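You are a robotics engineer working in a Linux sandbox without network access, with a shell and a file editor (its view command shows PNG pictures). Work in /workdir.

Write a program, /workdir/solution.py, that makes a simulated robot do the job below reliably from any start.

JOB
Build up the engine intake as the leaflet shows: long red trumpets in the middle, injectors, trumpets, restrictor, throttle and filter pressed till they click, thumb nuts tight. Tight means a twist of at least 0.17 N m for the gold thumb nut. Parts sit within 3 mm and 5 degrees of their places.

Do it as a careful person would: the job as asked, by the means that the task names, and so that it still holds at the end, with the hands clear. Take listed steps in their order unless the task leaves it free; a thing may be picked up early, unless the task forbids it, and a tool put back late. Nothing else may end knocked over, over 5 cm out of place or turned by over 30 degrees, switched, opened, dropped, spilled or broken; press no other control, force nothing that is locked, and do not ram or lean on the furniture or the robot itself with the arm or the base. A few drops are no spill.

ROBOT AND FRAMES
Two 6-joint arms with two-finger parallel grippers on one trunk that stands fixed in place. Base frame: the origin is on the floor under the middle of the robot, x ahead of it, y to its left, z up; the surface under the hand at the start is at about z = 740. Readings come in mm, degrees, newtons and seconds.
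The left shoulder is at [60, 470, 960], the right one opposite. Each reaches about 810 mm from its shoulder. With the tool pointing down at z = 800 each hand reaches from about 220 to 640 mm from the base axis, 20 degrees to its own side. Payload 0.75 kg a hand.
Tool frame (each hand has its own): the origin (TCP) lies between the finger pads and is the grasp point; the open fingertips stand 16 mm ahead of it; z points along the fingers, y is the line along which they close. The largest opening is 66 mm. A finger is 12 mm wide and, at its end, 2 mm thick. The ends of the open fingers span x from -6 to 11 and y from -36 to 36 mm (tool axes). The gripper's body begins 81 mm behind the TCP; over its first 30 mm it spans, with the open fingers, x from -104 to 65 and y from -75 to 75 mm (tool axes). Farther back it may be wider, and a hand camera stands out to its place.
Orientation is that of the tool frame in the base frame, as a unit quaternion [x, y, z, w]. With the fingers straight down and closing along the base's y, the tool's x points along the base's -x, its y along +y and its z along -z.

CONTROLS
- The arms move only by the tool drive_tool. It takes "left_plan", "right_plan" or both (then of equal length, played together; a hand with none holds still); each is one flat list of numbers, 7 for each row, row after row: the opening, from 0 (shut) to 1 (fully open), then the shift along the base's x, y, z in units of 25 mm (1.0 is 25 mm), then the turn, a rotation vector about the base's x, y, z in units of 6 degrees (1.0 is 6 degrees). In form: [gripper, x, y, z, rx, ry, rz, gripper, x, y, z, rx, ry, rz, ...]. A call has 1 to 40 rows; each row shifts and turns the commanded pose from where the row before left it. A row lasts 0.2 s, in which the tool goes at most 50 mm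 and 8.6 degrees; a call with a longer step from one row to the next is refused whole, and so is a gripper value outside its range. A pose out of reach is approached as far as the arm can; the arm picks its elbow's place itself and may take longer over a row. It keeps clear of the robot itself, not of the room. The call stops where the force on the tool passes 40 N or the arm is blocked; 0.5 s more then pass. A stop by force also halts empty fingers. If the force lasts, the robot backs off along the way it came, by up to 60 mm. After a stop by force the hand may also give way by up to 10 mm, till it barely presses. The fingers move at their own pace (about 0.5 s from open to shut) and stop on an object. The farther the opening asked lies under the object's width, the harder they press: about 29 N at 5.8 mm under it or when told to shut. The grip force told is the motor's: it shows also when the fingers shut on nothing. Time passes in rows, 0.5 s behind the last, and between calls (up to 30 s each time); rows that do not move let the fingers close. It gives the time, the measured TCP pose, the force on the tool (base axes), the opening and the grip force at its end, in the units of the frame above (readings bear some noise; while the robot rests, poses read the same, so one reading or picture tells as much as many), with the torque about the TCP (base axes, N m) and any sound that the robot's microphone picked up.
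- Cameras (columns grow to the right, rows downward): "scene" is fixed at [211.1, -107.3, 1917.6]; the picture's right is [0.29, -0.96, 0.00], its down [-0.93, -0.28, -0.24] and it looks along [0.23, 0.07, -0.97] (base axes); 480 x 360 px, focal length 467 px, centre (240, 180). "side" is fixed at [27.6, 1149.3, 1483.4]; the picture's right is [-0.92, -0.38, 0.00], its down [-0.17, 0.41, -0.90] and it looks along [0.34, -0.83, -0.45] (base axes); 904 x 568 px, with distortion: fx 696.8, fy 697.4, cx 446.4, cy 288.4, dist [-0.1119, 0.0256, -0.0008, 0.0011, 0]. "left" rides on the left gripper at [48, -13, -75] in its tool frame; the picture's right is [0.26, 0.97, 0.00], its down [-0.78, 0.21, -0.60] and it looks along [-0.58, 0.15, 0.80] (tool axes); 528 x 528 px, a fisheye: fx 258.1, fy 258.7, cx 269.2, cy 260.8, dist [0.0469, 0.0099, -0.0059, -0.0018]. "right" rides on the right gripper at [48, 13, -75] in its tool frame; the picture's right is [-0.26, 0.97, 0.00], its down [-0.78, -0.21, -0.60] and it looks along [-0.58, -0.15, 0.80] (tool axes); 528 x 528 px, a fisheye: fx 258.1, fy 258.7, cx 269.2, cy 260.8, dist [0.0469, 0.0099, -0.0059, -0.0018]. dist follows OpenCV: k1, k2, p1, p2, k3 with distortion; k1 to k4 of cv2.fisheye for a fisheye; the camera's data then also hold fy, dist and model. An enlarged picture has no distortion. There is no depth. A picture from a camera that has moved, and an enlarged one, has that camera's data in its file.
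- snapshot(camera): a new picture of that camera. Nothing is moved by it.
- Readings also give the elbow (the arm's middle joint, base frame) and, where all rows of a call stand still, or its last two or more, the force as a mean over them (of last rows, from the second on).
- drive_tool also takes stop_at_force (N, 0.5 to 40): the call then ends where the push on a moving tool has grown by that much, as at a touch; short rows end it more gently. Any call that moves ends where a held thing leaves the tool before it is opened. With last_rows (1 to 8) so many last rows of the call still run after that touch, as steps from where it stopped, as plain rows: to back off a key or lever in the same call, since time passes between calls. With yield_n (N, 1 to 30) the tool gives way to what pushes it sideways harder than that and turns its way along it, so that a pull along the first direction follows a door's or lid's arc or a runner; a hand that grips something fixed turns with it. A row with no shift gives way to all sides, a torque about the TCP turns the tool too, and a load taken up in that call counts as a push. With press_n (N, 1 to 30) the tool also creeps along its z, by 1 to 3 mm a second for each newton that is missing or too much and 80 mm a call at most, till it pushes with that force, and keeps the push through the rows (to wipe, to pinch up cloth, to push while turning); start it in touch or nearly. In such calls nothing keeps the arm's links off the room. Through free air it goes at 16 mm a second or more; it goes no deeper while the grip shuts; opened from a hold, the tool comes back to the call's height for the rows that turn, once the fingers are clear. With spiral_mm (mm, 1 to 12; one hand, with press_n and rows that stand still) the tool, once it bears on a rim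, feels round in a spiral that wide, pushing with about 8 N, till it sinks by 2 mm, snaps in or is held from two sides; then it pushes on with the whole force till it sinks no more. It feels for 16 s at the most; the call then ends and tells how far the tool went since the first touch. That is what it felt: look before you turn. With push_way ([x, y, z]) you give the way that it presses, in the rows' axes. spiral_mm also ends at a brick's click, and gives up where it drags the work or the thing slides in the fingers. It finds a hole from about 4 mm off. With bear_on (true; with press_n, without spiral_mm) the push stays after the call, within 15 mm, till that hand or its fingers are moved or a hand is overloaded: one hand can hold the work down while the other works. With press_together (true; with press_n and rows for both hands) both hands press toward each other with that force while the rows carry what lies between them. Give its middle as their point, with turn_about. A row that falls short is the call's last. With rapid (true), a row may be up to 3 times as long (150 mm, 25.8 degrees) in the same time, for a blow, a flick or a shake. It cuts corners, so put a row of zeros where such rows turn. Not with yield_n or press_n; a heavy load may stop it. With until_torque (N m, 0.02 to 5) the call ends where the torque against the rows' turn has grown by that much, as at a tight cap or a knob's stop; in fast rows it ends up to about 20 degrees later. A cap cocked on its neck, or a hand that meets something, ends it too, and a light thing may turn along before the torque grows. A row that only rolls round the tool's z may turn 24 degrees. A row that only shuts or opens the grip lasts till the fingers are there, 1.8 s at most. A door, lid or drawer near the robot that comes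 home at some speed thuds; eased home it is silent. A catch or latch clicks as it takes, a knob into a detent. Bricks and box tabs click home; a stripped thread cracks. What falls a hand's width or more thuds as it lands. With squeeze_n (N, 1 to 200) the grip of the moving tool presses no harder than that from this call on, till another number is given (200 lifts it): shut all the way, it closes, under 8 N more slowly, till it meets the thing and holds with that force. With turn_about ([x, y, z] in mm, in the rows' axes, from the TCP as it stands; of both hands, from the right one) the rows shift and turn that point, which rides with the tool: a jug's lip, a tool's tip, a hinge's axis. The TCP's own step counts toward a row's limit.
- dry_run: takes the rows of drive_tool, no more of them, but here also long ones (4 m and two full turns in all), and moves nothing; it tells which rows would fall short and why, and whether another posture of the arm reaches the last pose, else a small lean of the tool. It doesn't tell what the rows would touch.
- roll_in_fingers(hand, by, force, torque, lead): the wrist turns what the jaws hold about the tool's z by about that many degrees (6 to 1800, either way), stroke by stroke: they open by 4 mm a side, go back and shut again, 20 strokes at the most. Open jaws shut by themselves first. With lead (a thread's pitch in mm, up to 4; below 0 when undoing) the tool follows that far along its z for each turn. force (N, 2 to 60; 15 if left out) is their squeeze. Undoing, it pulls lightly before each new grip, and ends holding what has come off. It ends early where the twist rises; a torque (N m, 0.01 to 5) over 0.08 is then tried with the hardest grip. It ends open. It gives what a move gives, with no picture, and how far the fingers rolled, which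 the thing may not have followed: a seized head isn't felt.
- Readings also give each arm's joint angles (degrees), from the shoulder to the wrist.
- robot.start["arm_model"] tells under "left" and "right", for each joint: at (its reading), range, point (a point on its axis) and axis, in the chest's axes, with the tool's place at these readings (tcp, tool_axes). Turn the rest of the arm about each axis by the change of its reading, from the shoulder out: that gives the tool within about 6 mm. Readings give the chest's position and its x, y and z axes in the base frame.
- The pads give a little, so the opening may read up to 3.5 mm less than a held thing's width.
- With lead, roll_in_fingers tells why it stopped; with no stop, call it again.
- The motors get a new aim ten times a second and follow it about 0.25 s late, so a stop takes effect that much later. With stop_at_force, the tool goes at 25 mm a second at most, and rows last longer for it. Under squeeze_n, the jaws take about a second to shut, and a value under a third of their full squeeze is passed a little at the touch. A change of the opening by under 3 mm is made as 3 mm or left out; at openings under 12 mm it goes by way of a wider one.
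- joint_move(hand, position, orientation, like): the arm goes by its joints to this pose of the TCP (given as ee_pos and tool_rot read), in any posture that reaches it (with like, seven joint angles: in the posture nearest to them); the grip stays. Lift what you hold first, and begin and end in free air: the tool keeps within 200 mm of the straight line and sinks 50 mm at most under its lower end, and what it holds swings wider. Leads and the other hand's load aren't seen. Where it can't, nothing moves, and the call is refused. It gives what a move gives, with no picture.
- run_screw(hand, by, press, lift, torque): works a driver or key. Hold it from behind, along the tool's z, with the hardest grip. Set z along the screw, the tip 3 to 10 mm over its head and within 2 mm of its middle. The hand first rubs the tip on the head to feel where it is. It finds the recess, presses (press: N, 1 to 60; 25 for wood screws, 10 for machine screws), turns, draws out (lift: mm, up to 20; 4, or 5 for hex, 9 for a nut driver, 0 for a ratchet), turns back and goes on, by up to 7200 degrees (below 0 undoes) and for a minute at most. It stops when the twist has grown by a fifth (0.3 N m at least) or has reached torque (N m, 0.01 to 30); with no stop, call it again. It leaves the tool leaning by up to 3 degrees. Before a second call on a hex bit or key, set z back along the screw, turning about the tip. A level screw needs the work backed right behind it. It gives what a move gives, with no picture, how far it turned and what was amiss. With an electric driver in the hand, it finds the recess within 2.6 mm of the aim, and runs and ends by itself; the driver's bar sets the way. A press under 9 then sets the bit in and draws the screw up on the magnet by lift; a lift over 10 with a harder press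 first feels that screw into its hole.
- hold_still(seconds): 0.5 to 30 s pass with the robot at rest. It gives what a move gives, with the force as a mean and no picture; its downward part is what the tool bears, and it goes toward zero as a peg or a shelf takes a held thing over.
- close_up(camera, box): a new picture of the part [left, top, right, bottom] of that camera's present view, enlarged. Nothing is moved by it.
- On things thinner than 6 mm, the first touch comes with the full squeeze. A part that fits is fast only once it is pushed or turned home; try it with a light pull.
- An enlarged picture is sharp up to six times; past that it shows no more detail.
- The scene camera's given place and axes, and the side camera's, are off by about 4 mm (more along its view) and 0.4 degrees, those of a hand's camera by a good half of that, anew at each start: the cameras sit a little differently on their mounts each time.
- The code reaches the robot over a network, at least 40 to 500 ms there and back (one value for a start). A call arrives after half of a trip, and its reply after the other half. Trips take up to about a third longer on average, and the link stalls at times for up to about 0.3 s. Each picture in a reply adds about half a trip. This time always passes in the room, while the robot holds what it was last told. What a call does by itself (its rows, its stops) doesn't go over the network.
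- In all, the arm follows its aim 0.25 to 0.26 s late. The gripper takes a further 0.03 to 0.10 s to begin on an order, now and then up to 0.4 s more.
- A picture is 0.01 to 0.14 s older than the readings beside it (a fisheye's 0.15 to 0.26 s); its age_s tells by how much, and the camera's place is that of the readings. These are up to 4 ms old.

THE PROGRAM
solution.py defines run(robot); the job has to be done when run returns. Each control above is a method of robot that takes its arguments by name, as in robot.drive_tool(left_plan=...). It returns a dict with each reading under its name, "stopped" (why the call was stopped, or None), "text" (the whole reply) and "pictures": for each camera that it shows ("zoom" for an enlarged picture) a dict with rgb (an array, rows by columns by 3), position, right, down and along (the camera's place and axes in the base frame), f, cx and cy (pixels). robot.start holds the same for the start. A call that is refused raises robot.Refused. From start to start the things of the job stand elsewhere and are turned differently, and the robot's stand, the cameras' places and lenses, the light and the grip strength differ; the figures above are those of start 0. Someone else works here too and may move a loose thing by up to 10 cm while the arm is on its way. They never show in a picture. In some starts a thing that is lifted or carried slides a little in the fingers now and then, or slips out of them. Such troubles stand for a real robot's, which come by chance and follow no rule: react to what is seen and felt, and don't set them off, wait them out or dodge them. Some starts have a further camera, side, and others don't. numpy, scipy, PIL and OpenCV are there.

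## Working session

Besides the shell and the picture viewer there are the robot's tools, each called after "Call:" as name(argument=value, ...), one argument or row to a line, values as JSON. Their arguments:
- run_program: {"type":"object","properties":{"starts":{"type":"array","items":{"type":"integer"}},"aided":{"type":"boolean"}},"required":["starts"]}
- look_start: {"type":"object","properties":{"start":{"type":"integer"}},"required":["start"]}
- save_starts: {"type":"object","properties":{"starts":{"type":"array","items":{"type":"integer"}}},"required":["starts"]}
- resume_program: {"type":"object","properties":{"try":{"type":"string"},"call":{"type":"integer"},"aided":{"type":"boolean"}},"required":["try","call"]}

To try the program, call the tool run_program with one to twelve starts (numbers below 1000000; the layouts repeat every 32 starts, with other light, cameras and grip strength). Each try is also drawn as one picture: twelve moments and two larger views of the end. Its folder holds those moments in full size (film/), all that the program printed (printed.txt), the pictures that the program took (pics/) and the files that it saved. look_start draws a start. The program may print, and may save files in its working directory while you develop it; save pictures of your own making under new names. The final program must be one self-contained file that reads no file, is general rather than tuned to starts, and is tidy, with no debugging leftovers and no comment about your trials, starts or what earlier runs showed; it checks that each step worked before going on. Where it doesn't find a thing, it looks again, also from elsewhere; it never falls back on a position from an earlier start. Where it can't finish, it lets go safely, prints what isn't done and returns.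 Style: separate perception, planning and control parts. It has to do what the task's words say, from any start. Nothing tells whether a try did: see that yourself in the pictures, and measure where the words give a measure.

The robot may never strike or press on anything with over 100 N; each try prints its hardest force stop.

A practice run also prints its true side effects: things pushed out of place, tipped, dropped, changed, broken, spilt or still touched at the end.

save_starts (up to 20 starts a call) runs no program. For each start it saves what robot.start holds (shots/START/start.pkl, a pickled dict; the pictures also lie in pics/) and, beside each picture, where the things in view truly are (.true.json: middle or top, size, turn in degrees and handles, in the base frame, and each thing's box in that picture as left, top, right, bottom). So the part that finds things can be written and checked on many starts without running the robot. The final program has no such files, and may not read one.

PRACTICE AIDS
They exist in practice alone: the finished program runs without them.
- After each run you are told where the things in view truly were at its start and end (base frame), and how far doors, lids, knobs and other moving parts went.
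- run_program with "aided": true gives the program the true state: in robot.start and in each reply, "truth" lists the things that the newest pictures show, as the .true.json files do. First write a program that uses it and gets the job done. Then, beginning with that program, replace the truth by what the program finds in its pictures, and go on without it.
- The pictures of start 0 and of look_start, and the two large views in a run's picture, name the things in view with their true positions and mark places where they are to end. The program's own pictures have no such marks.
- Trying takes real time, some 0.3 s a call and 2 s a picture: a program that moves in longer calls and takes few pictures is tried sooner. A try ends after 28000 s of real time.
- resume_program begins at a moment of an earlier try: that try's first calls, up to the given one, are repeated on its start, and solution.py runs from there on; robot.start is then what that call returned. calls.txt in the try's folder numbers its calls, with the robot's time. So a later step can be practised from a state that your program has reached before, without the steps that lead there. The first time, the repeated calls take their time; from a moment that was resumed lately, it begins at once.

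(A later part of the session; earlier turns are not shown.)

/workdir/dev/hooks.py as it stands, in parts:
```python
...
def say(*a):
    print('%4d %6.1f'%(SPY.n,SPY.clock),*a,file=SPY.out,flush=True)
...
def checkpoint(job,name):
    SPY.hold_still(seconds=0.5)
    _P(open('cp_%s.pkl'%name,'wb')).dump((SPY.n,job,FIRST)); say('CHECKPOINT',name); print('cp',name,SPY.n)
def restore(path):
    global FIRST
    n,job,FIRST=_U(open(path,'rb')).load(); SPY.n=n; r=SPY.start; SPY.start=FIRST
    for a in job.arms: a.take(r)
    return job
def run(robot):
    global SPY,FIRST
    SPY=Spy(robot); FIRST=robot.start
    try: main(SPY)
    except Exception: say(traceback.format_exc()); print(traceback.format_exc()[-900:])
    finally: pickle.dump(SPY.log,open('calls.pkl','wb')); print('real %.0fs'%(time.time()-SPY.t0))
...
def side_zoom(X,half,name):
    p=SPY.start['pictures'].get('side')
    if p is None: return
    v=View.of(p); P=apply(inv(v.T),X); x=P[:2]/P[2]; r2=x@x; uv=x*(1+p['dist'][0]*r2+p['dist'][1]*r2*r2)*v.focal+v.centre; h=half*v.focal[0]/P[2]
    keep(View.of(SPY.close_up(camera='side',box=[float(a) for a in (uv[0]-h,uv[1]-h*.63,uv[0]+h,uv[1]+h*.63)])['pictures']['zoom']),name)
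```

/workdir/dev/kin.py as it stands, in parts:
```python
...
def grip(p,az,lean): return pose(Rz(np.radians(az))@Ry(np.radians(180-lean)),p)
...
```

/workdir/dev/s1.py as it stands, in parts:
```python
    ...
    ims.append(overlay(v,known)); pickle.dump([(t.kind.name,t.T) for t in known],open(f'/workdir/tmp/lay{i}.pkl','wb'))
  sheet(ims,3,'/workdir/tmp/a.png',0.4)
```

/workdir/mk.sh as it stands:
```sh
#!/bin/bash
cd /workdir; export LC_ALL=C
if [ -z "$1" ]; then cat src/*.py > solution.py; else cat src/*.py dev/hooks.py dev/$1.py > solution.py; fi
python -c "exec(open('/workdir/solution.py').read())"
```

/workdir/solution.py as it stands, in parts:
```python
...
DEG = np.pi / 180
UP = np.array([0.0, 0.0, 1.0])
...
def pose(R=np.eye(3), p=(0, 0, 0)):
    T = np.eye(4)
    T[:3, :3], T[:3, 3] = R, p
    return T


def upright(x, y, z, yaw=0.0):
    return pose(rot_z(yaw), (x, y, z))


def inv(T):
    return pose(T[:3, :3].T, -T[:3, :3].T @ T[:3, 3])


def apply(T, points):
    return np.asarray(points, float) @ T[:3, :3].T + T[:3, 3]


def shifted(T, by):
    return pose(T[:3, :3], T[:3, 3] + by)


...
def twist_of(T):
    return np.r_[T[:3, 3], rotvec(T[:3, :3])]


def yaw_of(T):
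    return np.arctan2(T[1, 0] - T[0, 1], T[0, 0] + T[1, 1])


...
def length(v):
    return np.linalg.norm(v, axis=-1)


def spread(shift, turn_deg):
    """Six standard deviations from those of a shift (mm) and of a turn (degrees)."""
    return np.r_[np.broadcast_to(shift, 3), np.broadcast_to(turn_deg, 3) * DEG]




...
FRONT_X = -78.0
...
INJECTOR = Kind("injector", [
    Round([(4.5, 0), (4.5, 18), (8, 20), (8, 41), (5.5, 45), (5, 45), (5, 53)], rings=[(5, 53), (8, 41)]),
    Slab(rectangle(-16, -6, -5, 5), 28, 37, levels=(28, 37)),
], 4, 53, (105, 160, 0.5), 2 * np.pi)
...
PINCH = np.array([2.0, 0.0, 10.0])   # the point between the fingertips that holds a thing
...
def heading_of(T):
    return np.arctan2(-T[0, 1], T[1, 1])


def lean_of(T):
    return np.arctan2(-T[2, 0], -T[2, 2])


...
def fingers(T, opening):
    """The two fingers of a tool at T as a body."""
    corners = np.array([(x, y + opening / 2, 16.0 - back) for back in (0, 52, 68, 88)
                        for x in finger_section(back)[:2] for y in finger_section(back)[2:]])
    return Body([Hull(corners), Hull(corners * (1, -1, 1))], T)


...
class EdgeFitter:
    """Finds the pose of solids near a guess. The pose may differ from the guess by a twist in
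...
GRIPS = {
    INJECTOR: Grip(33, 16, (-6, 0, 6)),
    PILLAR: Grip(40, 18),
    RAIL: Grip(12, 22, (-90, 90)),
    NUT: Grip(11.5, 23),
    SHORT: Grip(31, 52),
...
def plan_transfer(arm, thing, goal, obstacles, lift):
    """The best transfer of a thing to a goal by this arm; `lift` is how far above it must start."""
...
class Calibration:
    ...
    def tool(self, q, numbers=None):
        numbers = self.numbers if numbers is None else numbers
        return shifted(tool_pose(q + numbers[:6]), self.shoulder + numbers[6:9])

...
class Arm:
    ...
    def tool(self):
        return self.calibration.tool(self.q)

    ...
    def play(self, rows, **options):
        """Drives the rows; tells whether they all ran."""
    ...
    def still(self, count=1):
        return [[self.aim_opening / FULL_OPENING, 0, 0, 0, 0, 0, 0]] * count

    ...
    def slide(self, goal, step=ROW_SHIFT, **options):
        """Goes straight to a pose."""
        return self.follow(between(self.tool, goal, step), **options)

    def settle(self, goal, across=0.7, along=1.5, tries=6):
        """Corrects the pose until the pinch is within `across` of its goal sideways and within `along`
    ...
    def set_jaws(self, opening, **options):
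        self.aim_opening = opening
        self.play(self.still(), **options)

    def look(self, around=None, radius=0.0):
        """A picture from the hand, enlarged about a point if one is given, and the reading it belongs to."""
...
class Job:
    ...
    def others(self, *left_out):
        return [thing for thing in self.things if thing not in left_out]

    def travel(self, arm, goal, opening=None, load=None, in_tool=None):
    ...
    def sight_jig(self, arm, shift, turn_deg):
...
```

Call:
run_program(
  starts=[0],
)

```text
start 0: the program ran to its end; ended at 331 s after 183 calls; force stops 0; side effects: none; picture: runs/011_start0/film.png
truly, at the start (base frame, mm): rail pillar middle [574.0, 230.0, 763.0], turned -113.0 degrees; rail pillar middle [697.0, 183.0, 763.0], turned -118.0 degrees; fuel rail middle [296.0, -78.0, 749.0], turned -83.0 degrees; plenum cover middle [596.0, 344.0, 778.0], turned 1.0 degrees; fuel injector middle [383.0, 102.0, 773.0], turned -83.0 degrees; fuel injector middle [390.0, 48.0, 773.0], turned -83.0 degrees; fuel injector middle [396.0, -7.0, 773.0], turned -83.0 degrees; fuel injector middle [403.0, -61.0, 773.0], turned -83.0 degrees; gold thumb nut middle [328.0, 114.0, 746.0], turned -94.0 degrees; gold thumb nut middle [306.0, 165.0, 746.0], turned -103.0 degrees; short intake trumpet middle [344.0, -258.0, 758.0], turned -93.0 degrees; long intake trumpet middle [317.0, -342.0, 765.0], turned -124.0 degrees; long intake trumpet middle [492.0, -240.0, 765.0], turned -101.0 degrees; short intake trumpet middle [420.0, -395.0, 758.0], turned -108.0 degrees; gold thumb nut middle [524.0, 135.0, 746.0], turned -76.0 degrees; gold thumb nut middle [624.0, 174.0, 746.0], turned -63.0 degrees
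truly, at the end (base frame, mm): rail pillar middle [574.0, 230.0, 763.0], turned -113.0 degrees; rail pillar middle [697.0, 183.0, 763.0], turned -118.0 degrees; fuel rail middle [296.0, -78.0, 749.0], turned -83.0 degrees; plenum cover middle [596.0, 344.0, 778.0], turned 1.0 degrees; fuel injector middle [383.0, 102.0, 773.0], turned -83.0 degrees; fuel injector middle [390.0, 48.0, 773.0], turned -83.0 degrees; fuel injector middle [396.0, -7.0, 773.0], turned -83.0 degrees; fuel injector middle [403.0, -61.0, 773.0], turned -83.0 degrees; gold thumb nut middle [328.0, 114.0, 746.0], turned -94.0 degrees; gold thumb nut middle [306.0, 165.0, 746.0], turned -103.0 degrees; short intake trumpet middle [344.0, -258.0, 758.0], turned -93.0 degrees; long intake trumpet middle [317.0, -342.0, 765.0], turned -124.0 degrees; long intake trumpet middle [492.0, -240.0, 765.0], turned -101.0 degrees; short intake trumpet middle [420.0, -395.0, 758.0], turned -108.0 degrees; gold thumb nut middle [524.0, 135.0, 746.0], turned -76.0 degrees; gold thumb nut middle [536.0, 203.0, 746.0], turned -64.0 degrees
cp cal 42
real 165s
```

```bash
cd /workdir/runs/011_start0 && cat log.txt | cut -c1-170; cat > /workdir/dev/sh.py <<'E'
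import sys,glob,cv2,numpy as np
# usage: sh.py ncols scale files...
n=int(sys.argv[1]); s=float(sys.argv[2]); F=[f for a in sys.argv[3:] for f in sorted(glob.glob(a))]
ims=[]
for f in F:
    im=cv2.imread(f); im=cv2.resize(im,None,fx=s*528/im.shape[0],fy=s*528/im.shape[0],interpolation=cv2.INTER_AREA if s<1 else cv2.INTER_CUBIC)
    cv2.putText(im,f.split('/')[-1][:-4],(3,14),0,.45,(0,255,255)); ims.append(im)
h=max(i.shape[0] for i in ims); w=max(i.shape[1] for i in ims)
W=np.zeros((h*((len(ims)+n-1)//n),w*min(n,len(ims)),3),np.uint8)
for k,i in enumerate(ims): W[h*(k//n):h*(k//n)+i.shape[0],w*(k%n):w*(k%n)+i.shape[1]]=i
cv2.imwrite('/workdir/tmp/a.png',W); print(len(ims),W.shape)
E
python /workdir/dev/sh.py 6 0.6 $(ls fits/*.jpg | grep -v jig)
```

```text
  11    9.2 jig [560.61 -35.07 739.83] -0.0
  11    9.2 leaflet [708.43 -54.23 740.07] -7.3
  11    9.2 fuel rail [302.32 -78.02 739.93] 6.8
  11    9.2 rack [402.76  20.67 739.93] 7.0
  11    9.2 plenum cover [600.2  341.57 739.91] -88.8
  11    9.2 short trumpet [ 349.86 -257.66  739.96] -0.0
  11    9.2 short trumpet [ 425.39 -394.19  739.97] 0.0
  11    9.2 long trumpet [ 497.61 -239.78  739.98] 0.0
  11    9.2 long trumpet [ 322.72 -341.16  740.01] 0.0
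  11    9.2 restrictor [ 595.66 -217.61  740.01] 0.0
  11    9.2 thumb nut [333.55 112.78 739.99] -0.0
  11    9.2 thumb nut [529.01 134.03 740.01] -0.0
  11    9.2 thumb nut [629.16 173.08 739.99] -0.0
  11    9.2 thumb nut [312.22 164.41 740.  ] 0.0
  11    9.2 air filter [ 516.19 -342.61  740.06] 0.0
  11    9.2 throttle [ 667.17 -343.99  740.  ] 0.0
  11    9.2 pillar [700.72 182.39 740.  ] -0.0
  11    9.2 pillar [578.17 228.59 739.98] -0.0
  11    9.2 injector [412.87 -61.21 746.93] 7.0
  11    9.2 injector [406.13  -6.63 746.93] 7.0
  11    9.2 injector [399.4   47.96 746.93] 7.0
  11    9.2 injector [392.66 102.55 746.93] 7.0
  13   27.9   fit jig sup 0.69 n 1062 [ 2.74 -7.4  -2.34 -0.84 -1.25  2.72] 1.1s
  15   31.6   fit jig sup 0.74 n 1070 [ 0.08 -2.26  0.91 -0.21 -0.25  0.09] 1.1s
  17   36.0   fit jig sup 0.75 n 1027 [ 0.2   0.43  0.25 -0.24 -0.09  0.15] 1.1s
  19   39.5   fit jig sup 0.78 n 1055 [-0.68 -0.5  -0.45 -0.16  0.02 -0.01] 1.1s
  21   43.5   fit jig sup 0.80 n 1035 [ 0.12 -0.    0.21  0.17  0.01 -0.03] 1.1s
  23   48.3   fit jig sup 0.47 n 1068 [ 0.28 -0.44 -0.14  0.01 -0.04  0.01] 1.1s
  25   52.5   fit jig sup 0.78 n 1031 [ 0.14  0.05  0.4  -0.07 -0.09  0.03] 1.1s
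  25   52.5 left [ 0.38  0.05  0.14 -1.3   1.16 -1.84  9.81  0.87 -0.51  0.3   1.72  0.38 -0.06  0.08  0.02]
  28   64.6   fit jig sup 0.66 n 1063 [ 3.15  5.22 -5.85 -0.02 -1.93 -0.88] 1.1s
  30   68.5   fit jig sup 0.71 n 1060 [ 6.06  1.06  0.74 -0.14  0.04 -0.44] 1.1s
  32   72.8   fit jig sup 0.68 n 1029 [-0.12 -0.06 -1.12  0.1  -0.06 -0.15] 1.1s
  34   76.3   fit jig sup 0.75 n 1058 [-0.02  0.35  0.48  0.37 -0.04 -0.04] 1.1s
  36   80.4   fit jig sup 0.77 n 1039 [-1.21  0.24  0.12  0.09  0.15  0.17] 1.1s
  38   85.2   fit jig sup 0.50 n 1068 [ 1.27  0.02 -0.07  0.04 -0.31  0.01] 1.1s
  40   89.3   fit jig sup 0.77 n 1045 [ 0.3   0.19  0.19  0.14 -0.09 -0.09] 1.1s
  40   89.3 right [ 0.04 -0.01 -0.12 -0.28  2.15  1.14 11.36  0.54 -0.98  2.65 -0.72  2.97  0.09  0.18  0.12]
  42   97.6 CHECKPOINT cal
  45  105.0 travel err [-1.9   2.67  1.54] settle True 2 [-0.06 -0.65  0.16]
  46  105.0 [691.9 691.9] [201.5 760.2] [528 528]
  46  105.0   fit injector sup 0.39 n 186 [-0.3   1.46 -1.23  0.02 -0.02  3.2 ] 0.2s
  50  112.2 travel err [ 0.61 -1.4  -1.07] settle True 3 [-0.61  0.2   0.48]
  51  112.2   fit injector sup 0.46 n 188 [ 0.27  2.17 -0.34 -0.04  0.07  1.86] 0.2s
  52  116.8 travel err [-0.21 -0.53  1.18] settle True 0 [-0.21 -0.53  1.18]
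  53  116.8   fit injector sup 0.45 n 209 [-2.65  0.64 -0.57 -0.01 -0.01  0.61] 0.2s
  55  121.0 travel err [-1.25  0.46  2.36] settle True 1 [ 0.01 -0.53 -1.04]
  56  121.0 [782. 782.] [205.3 789.8] [528 528]
  56  121.0   fit pillar sup 0.64 n 269 [ 1.72  2.16 -2.18  0.15  0.01 -0.  ] 0.3s
  60  128.2 travel err [ 1.17  0.51 -0.86] settle True 3 [-0.09  0.35 -0.55]
  61  128.2   fit pillar sup 0.58 n 283 [ 1.89  1.95 -2.26 -0.1  -0.08  0.  ] 0.3s
  64  135.6 travel err [-0.45 -1.07 -0.3 ] settle True 2 [-0.41 -0.13 -0.8 ]
  65  135.6   fit pillar sup 0.66 n 266 [ 1.26  2.01 -2.21  0.2  -0.08 -0.  ] 0.3s
  67  140.4 travel err [2.18 0.83 1.97] settle True 1 [0.2  0.16 0.25]
  68  140.4 [1072.8 1072.8] [210.4 861.5] [528 528]
  68  140.4   fit thumb_nut sup 0.38 n 340 [-0.45  2.06  0.47  0.09 -0.09  0.  ] 0.4s
  70  145.1 travel err [-0.68 -0.9   0.37] settle True 1 [-0.21  0.04  0.26]
  71  145.1   fit thumb_nut sup 0.37 n 338 [ 0.3   2.6   0.85 -0.04  0.   -0.  ] 0.4s
  75  154.1 travel err [-2.77 -0.85 -4.49] settle True 3 [0.02 0.56 0.08]
  76  154.1   fit thumb_nut sup 0.01 n 338 [ 6.38 -2.88  1.35  0.    0.01 -0.  ] 0.4s
  79  159.8 travel err [-0.2   3.36 -3.77] settle True 2 [-0.08 -0.64 -0.25]
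  80  159.8 [168.3 168.3] [166.4 360.2] [528 528]
  80  159.8   fit plenum_cover sup 0.78 n 175 [-3.14  2.94 -2.76  0.07 -0.    0.24] 0.2s
  82  164.2 travel err [ 0.54 -0.1   2.  ] settle True 1 [-0.34  0.09 -0.56]
  83  164.2   fit plenum_cover sup 0.79 n 153 [-3.06  1.98 -2.46 -0.01  0.08  0.08] 0.2s
  84  168.8 travel err [-0.39  0.06  0.5 ] settle True 0 [-0.39  0.06  0.5 ]
  85  168.8   fit plenum_cover sup 0.78 n 185 [-2.97  1.64 -2.36  0.1  -0.1   0.17] 0.2s
  91  180.9 travel err [-1.62  0.48 -0.81] settle True 5 [ 0.38 -0.57  0.77]
  92  180.9 [164.8 164.8] [173.9 352.7] [528 528]
  92  180.9   fit fuel_rail sup 0.95 n 239 [-0.75  0.86 -1.27 -0.03  0.09  0.13] 0.2s
  95  186.7 travel err [-0.21  1.44 -0.75] settle True 2 [ 0.22 -0.5   1.19]
  96  186.7   fit fuel_rail sup 0.71 n 169 [-0.56  0.53 -1.13 -0.01 -0.02  0.13] 0.2s
 102  197.7 travel err [-0.92  0.97 -2.22] settle True 5 [0.41 0.52 0.41]
 103  197.7   fit fuel_rail sup 0.96 n 307 [-0.71  0.64 -1.04  0.05 -0.02  0.09] 0.3s
 111  218.3 travel err [ 0.67 -1.33  3.23] settle False 6 [-0.18 -0.21 -1.57]
 112  218.3 [488.5 488.5] [335.7 607.5] [528 528]
 112  218.3   fit short_trumpet sup 0.73 n 209 [-0.25 -1.35 -0.93  0.24 -0.13 -0.  ] 0.3s
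 114  223.4 travel err [1.1 0.5 1.9] settle True 1 [ 0.47  0.13 -0.28]
 115  223.4   fit short_trumpet sup 0.80 n 204 [-0.12 -1.23 -1.06  0.09 -0.26 -0.  ] 0.3s
 122  235.6 travel err [ 0.31 -2.5  -0.31] settle False 6 [-0.56 -0.73 -0.41]
 123  235.6   fit short_trumpet sup 0.68 n 221 [-0.55 -1.2  -0.75  0.12  0.02 -0.  ] 0.3s
 130  245.9 travel err [15.45  5.89 -0.88] settle False 6 [-8.95  9.43 -1.7 ]
 131  245.9 [466.2 466.2] [417.3 593.1] [528 528]
 131  245.9   fit long_trumpet sup 0.85 n 221 [-0.12 -1.1  -0.74  0.04 -0.01 -0.  ] 0.2s
 138  256.8 travel err [ -8.28   8.26 -16.54] settle False 6 [1.16 0.03 0.96]
 139  256.8   fit long_trumpet sup 0.12 n 191 [-11.7   -5.84   0.99   0.04  -0.01   0.  ] 0.2s
 146  269.9 travel err [54.37 -5.6  11.75] settle False 6 [ 0.24 -1.04 -1.47]
 147  269.9   fit long_trumpet sup 0.72 n 217 [-0.97 -1.23 -1.15  0.    0.04 -0.  ] 0.2s
 151  277.1 travel err [-1.55 -0.12  0.57] settle True 3 [0.27 0.56 0.01]
 152  277.1 [491.1 491.1] [342.3 641.6] [528 528]
 152  277.1   fit restrictor sup 0.55 n 299 [-1.04 -1.1   1.96  0.13 -0.19  0.  ] 0.3s
 154  281.6 travel err [-0.73  1.19  0.99] settle True 1 [-0.1   0.43 -0.67]
 155  281.6   fit restrictor sup 0.68 n 311 [ 0.34 -0.08  2.41 -0.11 -0.54  0.  ] 0.3s
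 159  290.1 travel err [ 0.69 -0.13  2.09] settle True 3 [ 0.12 -0.68 -0.36]
 160  290.1   fit restrictor sup 0.53 n 304 [-0.12 -1.84  1.67  0.31 -0.12 -0.  ] 0.3s
 162  295.1 travel err [-1.19  0.11 -3.8 ] settle True 1 [ 0.04  0.52 -0.13]
 163  295.1 [512.2 512.2] [340.9 629.7] [528 528]
 163  295.1   fit throttle sup 0.55 n 340 [ 0.38 -1.28 -0.16  0.1   0.01 -0.  ] 0.3s
 167  302.4 travel err [0.18 0.66 1.83] settle True 3 [ 0.36 -0.34 -0.02]
 168  302.4   fit throttle sup 0.61 n 382 [ 1.86 -0.48 -0.81 -0.14 -0.11 -0.01] 0.3s
 170  308.3 travel err [-0.24  0.79 -0.04] settle True 1 [-0.33 -0.14 -0.07]
 171  308.3   fit throttle sup 0.57 n 323 [ 1.02 -2.32 -1.06  0.06  0.07  0.01] 0.3s
 177  317.9 travel err [-2.51  0.3  -0.57] settle True 5 [ 0.44  0.15 -0.72]
 178  317.9 [395.3 395.3] [332.7 600.4] [528 528]
 178  317.9   fit air_filter sup 0.81 n 266 [-1.06 -1.22  1.68  0.19 -0.45 -0.  ] 0.3s
 179  321.2 travel err [-0.66  0.04 -1.33] settle True 0 [-0.66  0.04 -1.33]
 180  321.2   fit air_filter sup 0.75 n 296 [-0.07 -0.47  2.14 -0.09 -0.53 -0.  ] 0.3s
 181  325.8 travel err [ 0.08 -0.24 -0.1 ] settle True 0 [ 0.08 -0.24 -0.1 ]
 182  325.8   fit air_filter sup 0.80 n 258 [-0.67 -2.05  1.45  0.41 -0.22 -0.  ] 0.3s
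30 (1585, 1902, 3)
```

View /workdir/tmp/a.png

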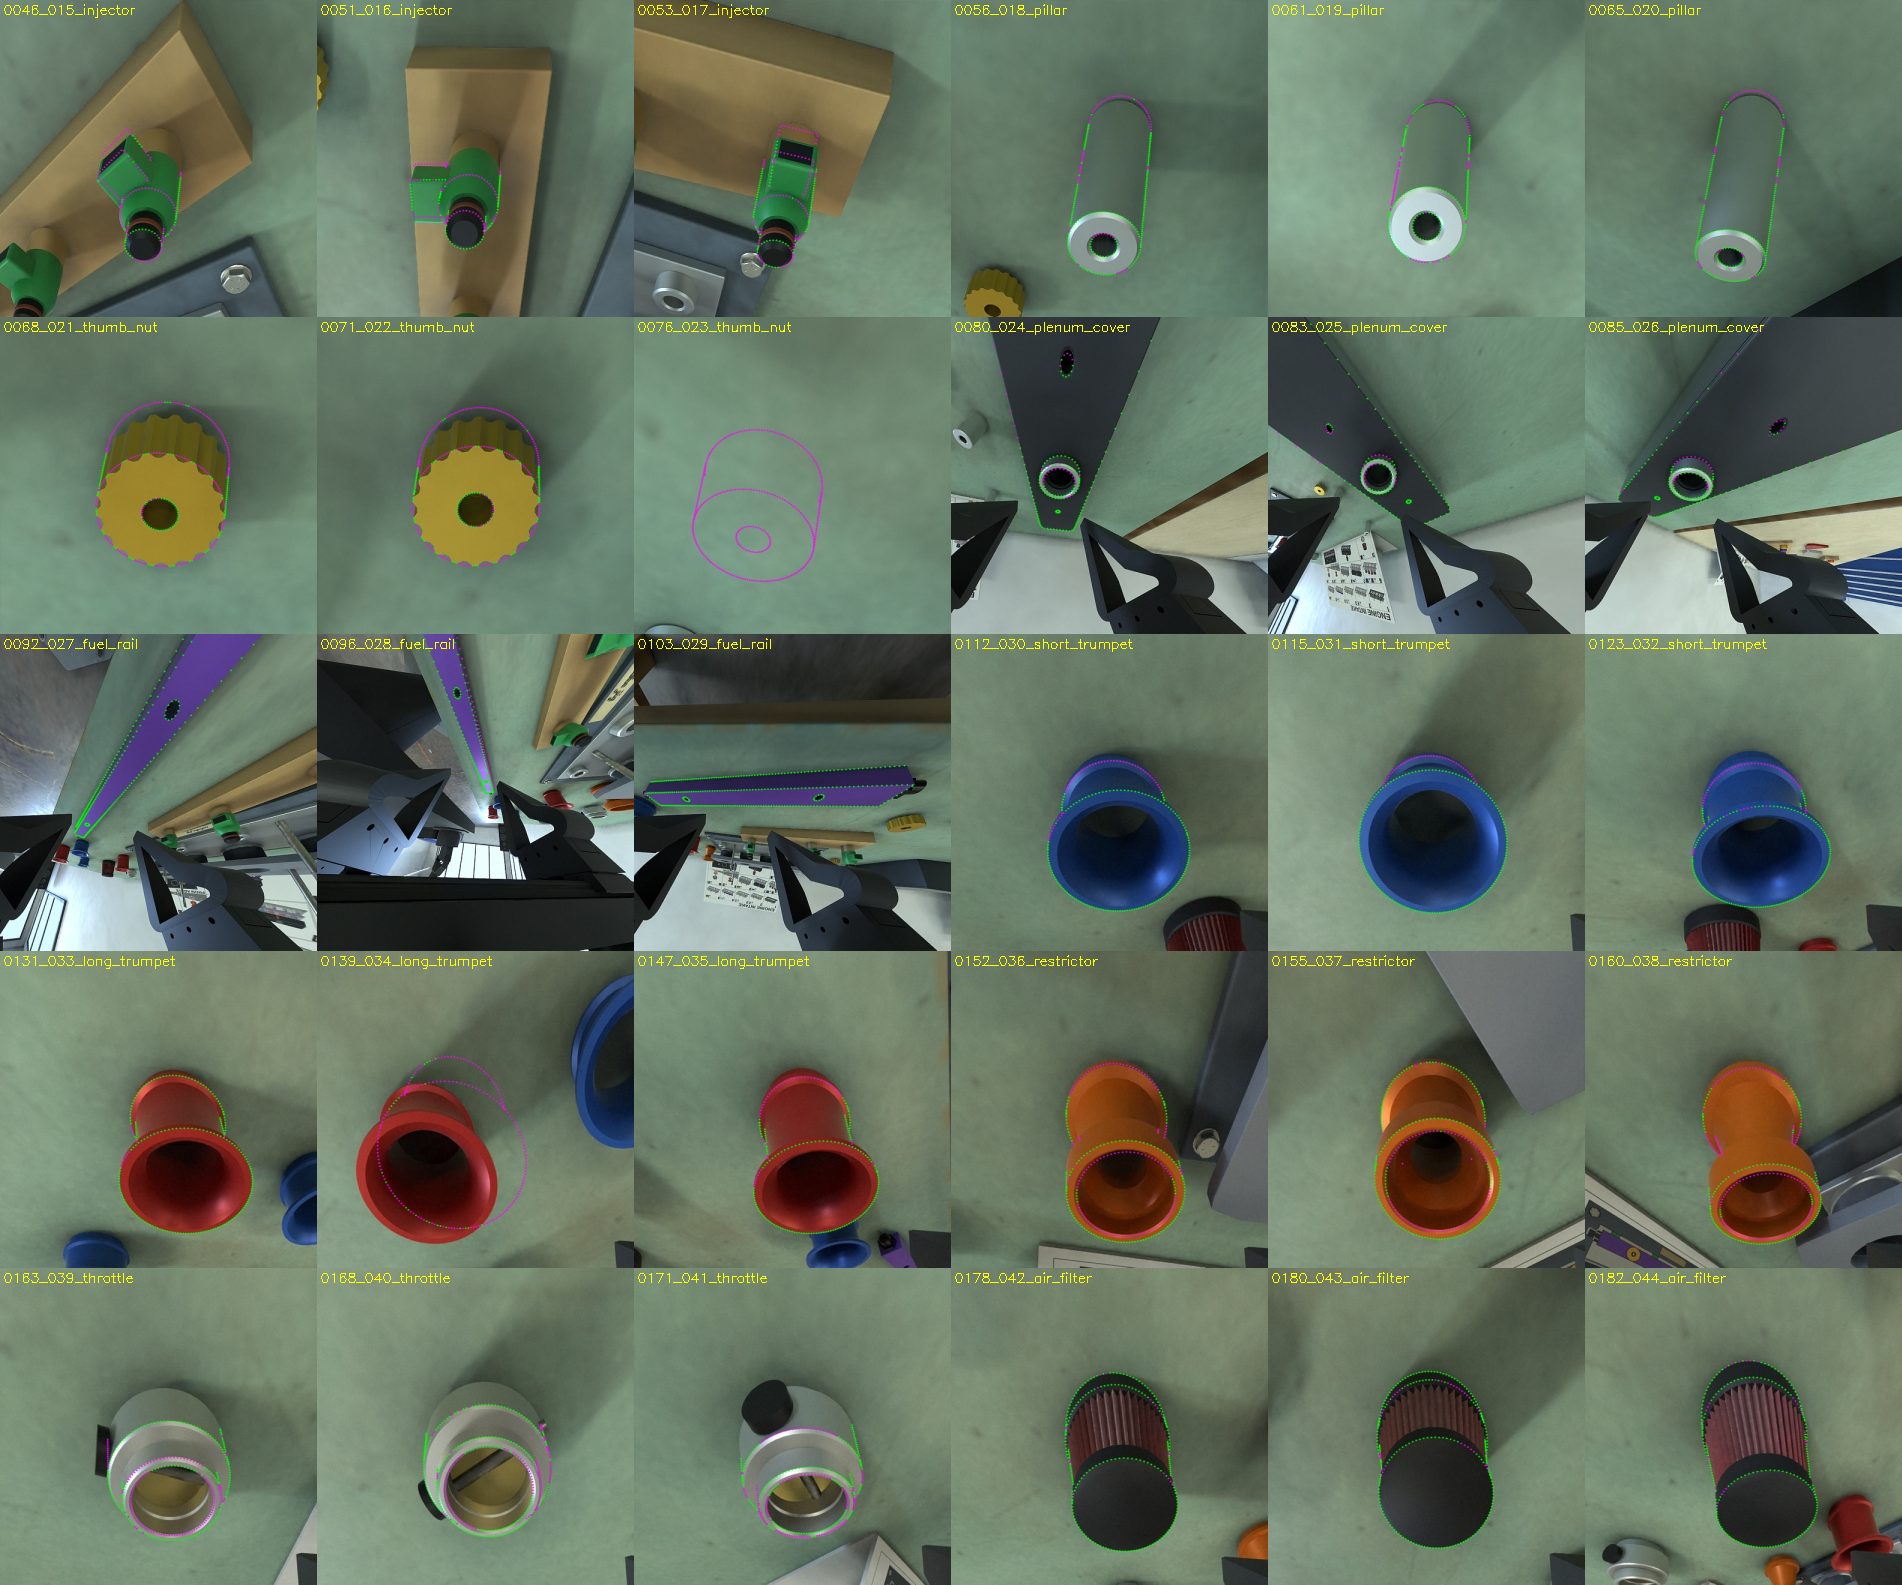

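```bash
cd /workdir
cat > dev/xlib.py <<'E'
def state(arm,tag=''):
    T=arm.tool; say(tag,'pinch',apply(inv(JOB.jig.T),apply(T,PINCH)),'head %.1f lean %.1f roll %.1f'%(heading_of(T)/DEG,lean_of(T)/DEG,T[2,1]/DEG),'F',arm.force,'M',arm.moment,'open',arm.opening,arm.reply[arm.name+'_grip_force'])
def plan(job,thing,goal,lift):
    t=time.time(); P=[plan_transfer(a,thing,goal,job.others(thing),lift) for a in job.arms]; p=min(P,key=lambda p:p.cost)
    say('plan',[round(x.cost,1) for x in P],'%.1fs'%(time.time()-t))
    if p.arm: say('  ',p.arm.name,'lean %.0f pick %.0f place %.0f'%(lean_of(p.pick)/DEG,heading_of(p.pick)/DEG,heading_of(p.place)/DEG))
    return p
def fit_held(job,arm,thing,in_tool,sig=spread((2,1,2),(1.5,3,1.5))):
    kind=thing.kind; c=apply(arm.tool@in_tool,(0,0,kind.height/2))
    view,q=arm.look(c,length(kind.high-kind.low)/2+5); tool=arm.calibration.tool(q)
    f=EdgeFitter(view,kind.solids,tool@in_tool,sig,pivot=tool@pose(p=PINCH),hiders=[fingers(tool,arm.opening)]).run()
    return inv(tool)@f.T
def pick(job,thing,p,squeeze=200):
    arm,kind=p.arm,thing.kind; grip=GRIPS[kind]; rel=inv(thing.T)@p.pick
    job.travel(arm,shifted(p.pick,40*UP),grip.opening)
    view,q=arm.look(apply(thing.T,(0,0,kind.height/2)),length(kind.high-kind.low)/2+8)
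    f=EdgeFitter(view,kind.solids,thing.T,spread((4,4,2),(.3,.3,2 if kind.period else 0)),hiders=[fingers(arm.tool,arm.opening)]+job.others(thing)).run()
    thing.T=upright(*f.T[:3,3],yaw_of(f.T)); T=thing.T@rel
    arm.slide(shifted(T,4*UP),15); say('err',apply(arm.tool,PINCH)-apply(T,PINCH)); arm.settle(T,1.0,1.2); say('err',apply(arm.tool,PINCH)-apply(T,PINCH))
    state(arm,'open'); arm.set_jaws(0,squeeze_n=squeeze); state(arm,'shut'); in_tool=inv(arm.tool)@thing.T
    arm.slide(shifted(arm.tool,45*UP),12); state(arm,'lifted')
    return fit_held(job,arm,thing,in_tool)
def hover(job,arm,thing,in_tool,goal,above):
    job.travel(arm,shifted(goal@inv(in_tool),(above+14)*UP),None,thing,in_tool)
    in_tool=fit_held(job,arm,thing,in_tool); thing.T=arm.tool@in_tool
    f=job.sight_jig(arm,2,0.7)
    now=arm.tool@in_tool
    if not thing.kind.period: goal=upright(*goal[:3,3],yaw_of(now))
    T=shifted(goal,above*UP)@inv(in_tool); arm.slide(T,8); ok=arm.settle(T,0.6,1.5); say('hover',ok,twist_of(inv(goal)@arm.tool@in_tool)/spread(1,1))
    return in_tool,goal
def where(arm,in_tool,goal,tag):
    say(tag,'part-goal',twist_of(inv(goal)@arm.tool@in_tool)/spread(1,1),'F',arm.force,'M',arm.moment,'open',arm.opening)
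E
cat > dev/x2.py <<'E'
def main(robot):
    global JOB
    job=JOB=restore('/workdir/runs/011_start0/cp_cal.pkl')
    inj=sorted((t for t in job.things if t.kind is INJECTOR),key=lambda t:-t.T[1,3])
    for thing,y in list(zip(inj,(105,35)))[:2]:
        goal=job.jig.T@pose(p=(FRONT_X,y,12.5)); p=plan(job,thing,goal,40); arm=p.arm
        in_tool=pick(job,thing,p); side_zoom(apply(arm.tool,PINCH),70,'held')
        in_tool,goal=hover(job,arm,thing,in_tool,goal,16); side_zoom(goal[:3,3]+30*UP,70,'hover')
        if y==105:
            arm.play(arm.still(5),press_n=25,push_way=[0,0,-1],spiral_mm=3); where(arm,in_tool,goal,'spiral')
        else:
            for i in range(3): arm.play(arm.still(8),press_n=[5,15,25][i],push_way=[0,0,-1]); where(arm,in_tool,goal,'press')
        side_zoom(goal[:3,3]+30*UP,70,'pressed')
        arm.play(arm.still(3)); where(arm,in_tool,goal,'rest')
        fit_held(job,arm,thing,in_tool)
        arm.set_jaws(30); where(arm,in_tool,goal,'open'); T=shifted(arm.tool,45*UP); arm.slide(T,12); say('after lift',apply(arm.tool,PINCH)-apply(T,PINCH))
        thing.T=goal; view,q=arm.look(goal[:3,3]+25*UP,40); EdgeFitter(view,INJECTOR.solids,goal,spread((1,1,4),(1,1,3)),hiders=job.others(thing)).run()
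        side_zoom(goal[:3,3]+30*UP,70,'done')
E
sed -i 's#cat src/\*.py dev/hooks.py dev/\$1.py#cat src/*.py dev/hooks.py dev/xlib.py dev/$1.py#' mk.sh; ./mk.sh x2
```

```text
(no output)
```

Call:
resume_program(
  try="011_start0",
  call=42,
)

```text
start 0: the program ran to its end; ended at 176 s after 55 calls; force stops 0; side effects: none; picture: runs/012_start0/film.png
truly, at the start (base frame, mm): rail pillar middle [574.0, 230.0, 763.0], turned -113.0 degrees; rail pillar middle [697.0, 183.0, 763.0], turned -118.0 degrees; fuel rail middle [296.0, -78.0, 749.0], turned -83.0 degrees; plenum cover middle [596.0, 344.0, 778.0], turned 1.0 degrees; fuel injector middle [383.0, 102.0, 773.0], turned -83.0 degrees; fuel injector middle [390.0, 48.0, 773.0], turned -83.0 degrees; fuel injector middle [396.0, -7.0, 773.0], turned -83.0 degrees; fuel injector middle [403.0, -61.0, 773.0], turned -83.0 degrees; gold thumb nut middle [328.0, 114.0, 746.0], turned -94.0 degrees; gold thumb nut middle [306.0, 165.0, 746.0], turned -103.0 degrees; short intake trumpet middle [344.0, -258.0, 758.0], turned -93.0 degrees; long intake trumpet middle [317.0, -342.0, 765.0], turned -124.0 degrees; long intake trumpet middle [492.0, -240.0, 765.0], turned -101.0 degrees; short intake trumpet middle [420.0, -395.0, 758.0], turned -108.0 degrees; gold thumb nut middle [524.0, 135.0, 746.0], turned -76.0 degrees; gold thumb nut middle [624.0, 174.0, 746.0], turned -63.0 degrees
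truly, at the end (base frame, mm): rail pillar middle [574.0, 230.0, 763.0], turned -113.0 degrees; rail pillar middle [697.0, 183.0, 763.0], turned -118.0 degrees; fuel rail middle [296.0, -78.0, 749.0], turned -83.0 degrees; plenum cover middle [596.0, 344.0, 778.0], turned 1.0 degrees; fuel injector middle [473.0, 70.0, 782.0], turned -87.0 degrees; fuel injector middle [390.0, 48.0, 773.0], turned -83.0 degrees; fuel injector middle [396.0, -7.0, 773.0], turned -83.0 degrees; fuel injector middle [403.0, -61.0, 773.0], turned -83.0 degrees; gold thumb nut middle [328.0, 114.0, 746.0], turned -94.0 degrees; gold thumb nut middle [306.0, 165.0, 746.0], turned -103.0 degrees; short intake trumpet middle [344.0, -258.0, 758.0], turned -93.0 degrees; long intake trumpet middle [317.0, -342.0, 765.0], turned -124.0 degrees; long intake trumpet middle [492.0, -240.0, 765.0], turned -101.0 degrees; short intake trumpet middle [420.0, -395.0, 758.0], turned -108.0 degrees; gold thumb nut middle [524.0, 135.0, 746.0], turned -76.0 degrees; gold thumb nut middle [624.0, 174.0, 746.0], turned -63.0 degrees
real 45s
```

```bash
cd /workdir/runs/012_start0 && cat log.txt | cut -c1-330; python /workdir/dev/sh.py 3 0.75 'fits/*.jpg' 'keep/*.png'
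```

```text
  42    0.0 plan [np.float64(3.4), np.float64(10.6)] 0.1s
  42    0.0    left lean 45 pick 1 place -6
  44  102.6   fit injector sup 0.40 n 210 [-2.42  0.74 -1.16  0.03 -0.06  0.16] 0.2s
  45  105.1 err [0.58 0.02 2.58]
  46  106.3 err [-0.19 -0.28  0.8 ]
  46  106.3 open pinch [-170.64  137.75   39.74] head 1.3 lean 45.0 roll 0.1 F [-4.1  7.7  5.3] M [ 0.13 -0.05  0.25] open 27.9 0.1
  47  107.6 shut pinch [-170.75  136.97   39.67] head 1.5 lean 44.7 roll 0.1 F [-3.8  7.2  3.9] M [ 0.   -0.05 -0.09] open 14.9 29.1
  48  109.5 lifted pinch [-171.23  135.86   82.73] head 1.0 lean 44.6 roll -0.1 F [ 0.4  0.1 -8.1] M [-0.11  0.05 -0.24] open 14.9 29.1
  49  109.5   fit injector sup 0.30 n 331 [ 4.35  0.04  2.52  0.5  -1.92  1.18] 0.1s
  52  112.8   fit injector sup 0.30 n 323 [-0.01  0.01  0.42 -0.03  0.42  0.14] 0.1s
  53  112.8   fit jig sup 0.81 n 551 [ 0.02 -0.09 -0.29 -0.05 -0.03 -0.  ] 0.6s
  56  118.7 hover True [ 0.55  0.23 14.58  0.13  0.03  0.28]
  58  125.3   ! drive_tool {'press_n': 25, 'push_way': [0, 0, -1], 'spiral_mm': 3} stopped in row 5 (left hand): it sank and bears again, or is held from two sides; the commanded pose is now the measured one ['the left tool went since the first touch: [-3.0, 0.1, -11.3]', 'heard: snap']
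  58  125.3 spiral part-goal [-0.86  0.39 -4.19 -0.17 -2.5   1.48] F [-3.1  7.5  1.2] M [-0.23 -0.17 -0.32] open 14.9
  60  127.3 rest part-goal [-0.98  0.48 -4.22 -0.05 -2.39  1.52] F [-3.4  6.5  0.9] M [-0.23 -0.18 -0.33] open 14.9
  61  127.3   fit injector sup 0.29 n 323 [-0.64 -0.12  0.31  0.63 -0.59  0.07] 0.1s
  62  129.2 open part-goal [-1.32  0.6  -4.44 -0.   -2.24  1.41] F [-2.7  5.1  1.5] M [-0.08  0.02 -0.23] open 29.8
  63  131.0 after lift [ 2.17 -1.41  3.6 ]
  64  131.0   fit injector sup 0.40 n 198 [-1.46  0.36  1.4   0.   -0.83 -0.26] 0.2s
  65  131.0 plan [np.float64(4.9), np.float64(3.7)] 0.1s
  65  131.0    right lean 45 pick 13 place 6
  67  139.4   fit injector sup 0.00 n 0 [0. 0. 0. 0. 0. 0.] 0.0s
  68  141.0 err [ -0.92  -1.58 218.39]
  74  147.4 err [ -0.92  -2.08 218.89]
  74  147.4 open pinch [-162.14   80.93  258.98] head 13.0 lean 44.9 roll 0.2 F [ 4.1 12.3  1.3] M [-0.14  0.12 -0.17] open 27.9 0.1
  75  148.6 shut pinch [-162.04   80.83  259.08] head 13.0 lean 44.9 roll 0.2 F [ 3.4  8.7 -0.7] M [-0.03  0.03 -0.04] open 0.0 22.8
  76  150.5 lifted pinch [-162.36   80.47  315.76] head 12.9 lean 45.8 roll 1.5 F [ -6.6 -17.3  -5.6] M [ 0.23 -0.26  0.24] open 0.0 23.5
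  77  150.5   fit injector sup 0.00 n 0 [0. 0. 0. 0. 0. 0.] 0.0s
  80  153.2   fit injector sup 0.00 n 0 [0. 0. 0. 0. 0. 0.] 0.0s
  81  153.2   fit jig sup 0.85 n 529 [ 0.37  0.47  0.18 -0.18 -0.07 -0.11] 0.5s
  86  161.8 hover True [-2.2  -1.97 14.54 -0.48  0.63 -0.57]
  88  164.9 press part-goal [-2.23 -0.57 -8.54 -0.35  0.64 -0.39] F [2.4 4.2 4.1] M [-0.19  0.18 -0.19] open 0.0
  89  167.4 press part-goal [  1.4    0.49 -50.7   -0.06   0.07  -0.54] F [0.6 2.  4.9] M [-0.16  0.15 -0.23] open 0.0
  90  169.3 press part-goal [  3.46   3.79 -74.14   0.65  -0.28  -0.76] F [1.  2.7 6.4] M [-0.04  0.24 -0.24] open 0.0
  92  171.2 rest part-goal [  2.64   3.75 -74.68   0.64  -0.13  -0.76] F [0.9 2.6 5.8] M [ 0.02  0.29 -0.18] open 0.0
  93  171.2   fit injector sup 0.00 n 0 [0. 0. 0. 0. 0. 0.] 0.0s
  94  173.1 open part-goal [  3.99   3.63 -74.62   0.61  -0.4   -0.66] F [0.4 0.9 6.2] M [ 0.07  0.28 -0.08] open 30.1
  95  175.0 after lift [-2.7  -2.72 -9.76]
  96  175.0   fit injector sup 0.04 n 57 [-0.5  -0.05 -3.59  0.03 -0.45  0.  ] 0.1s
20 (2772, 1881, 3)
```

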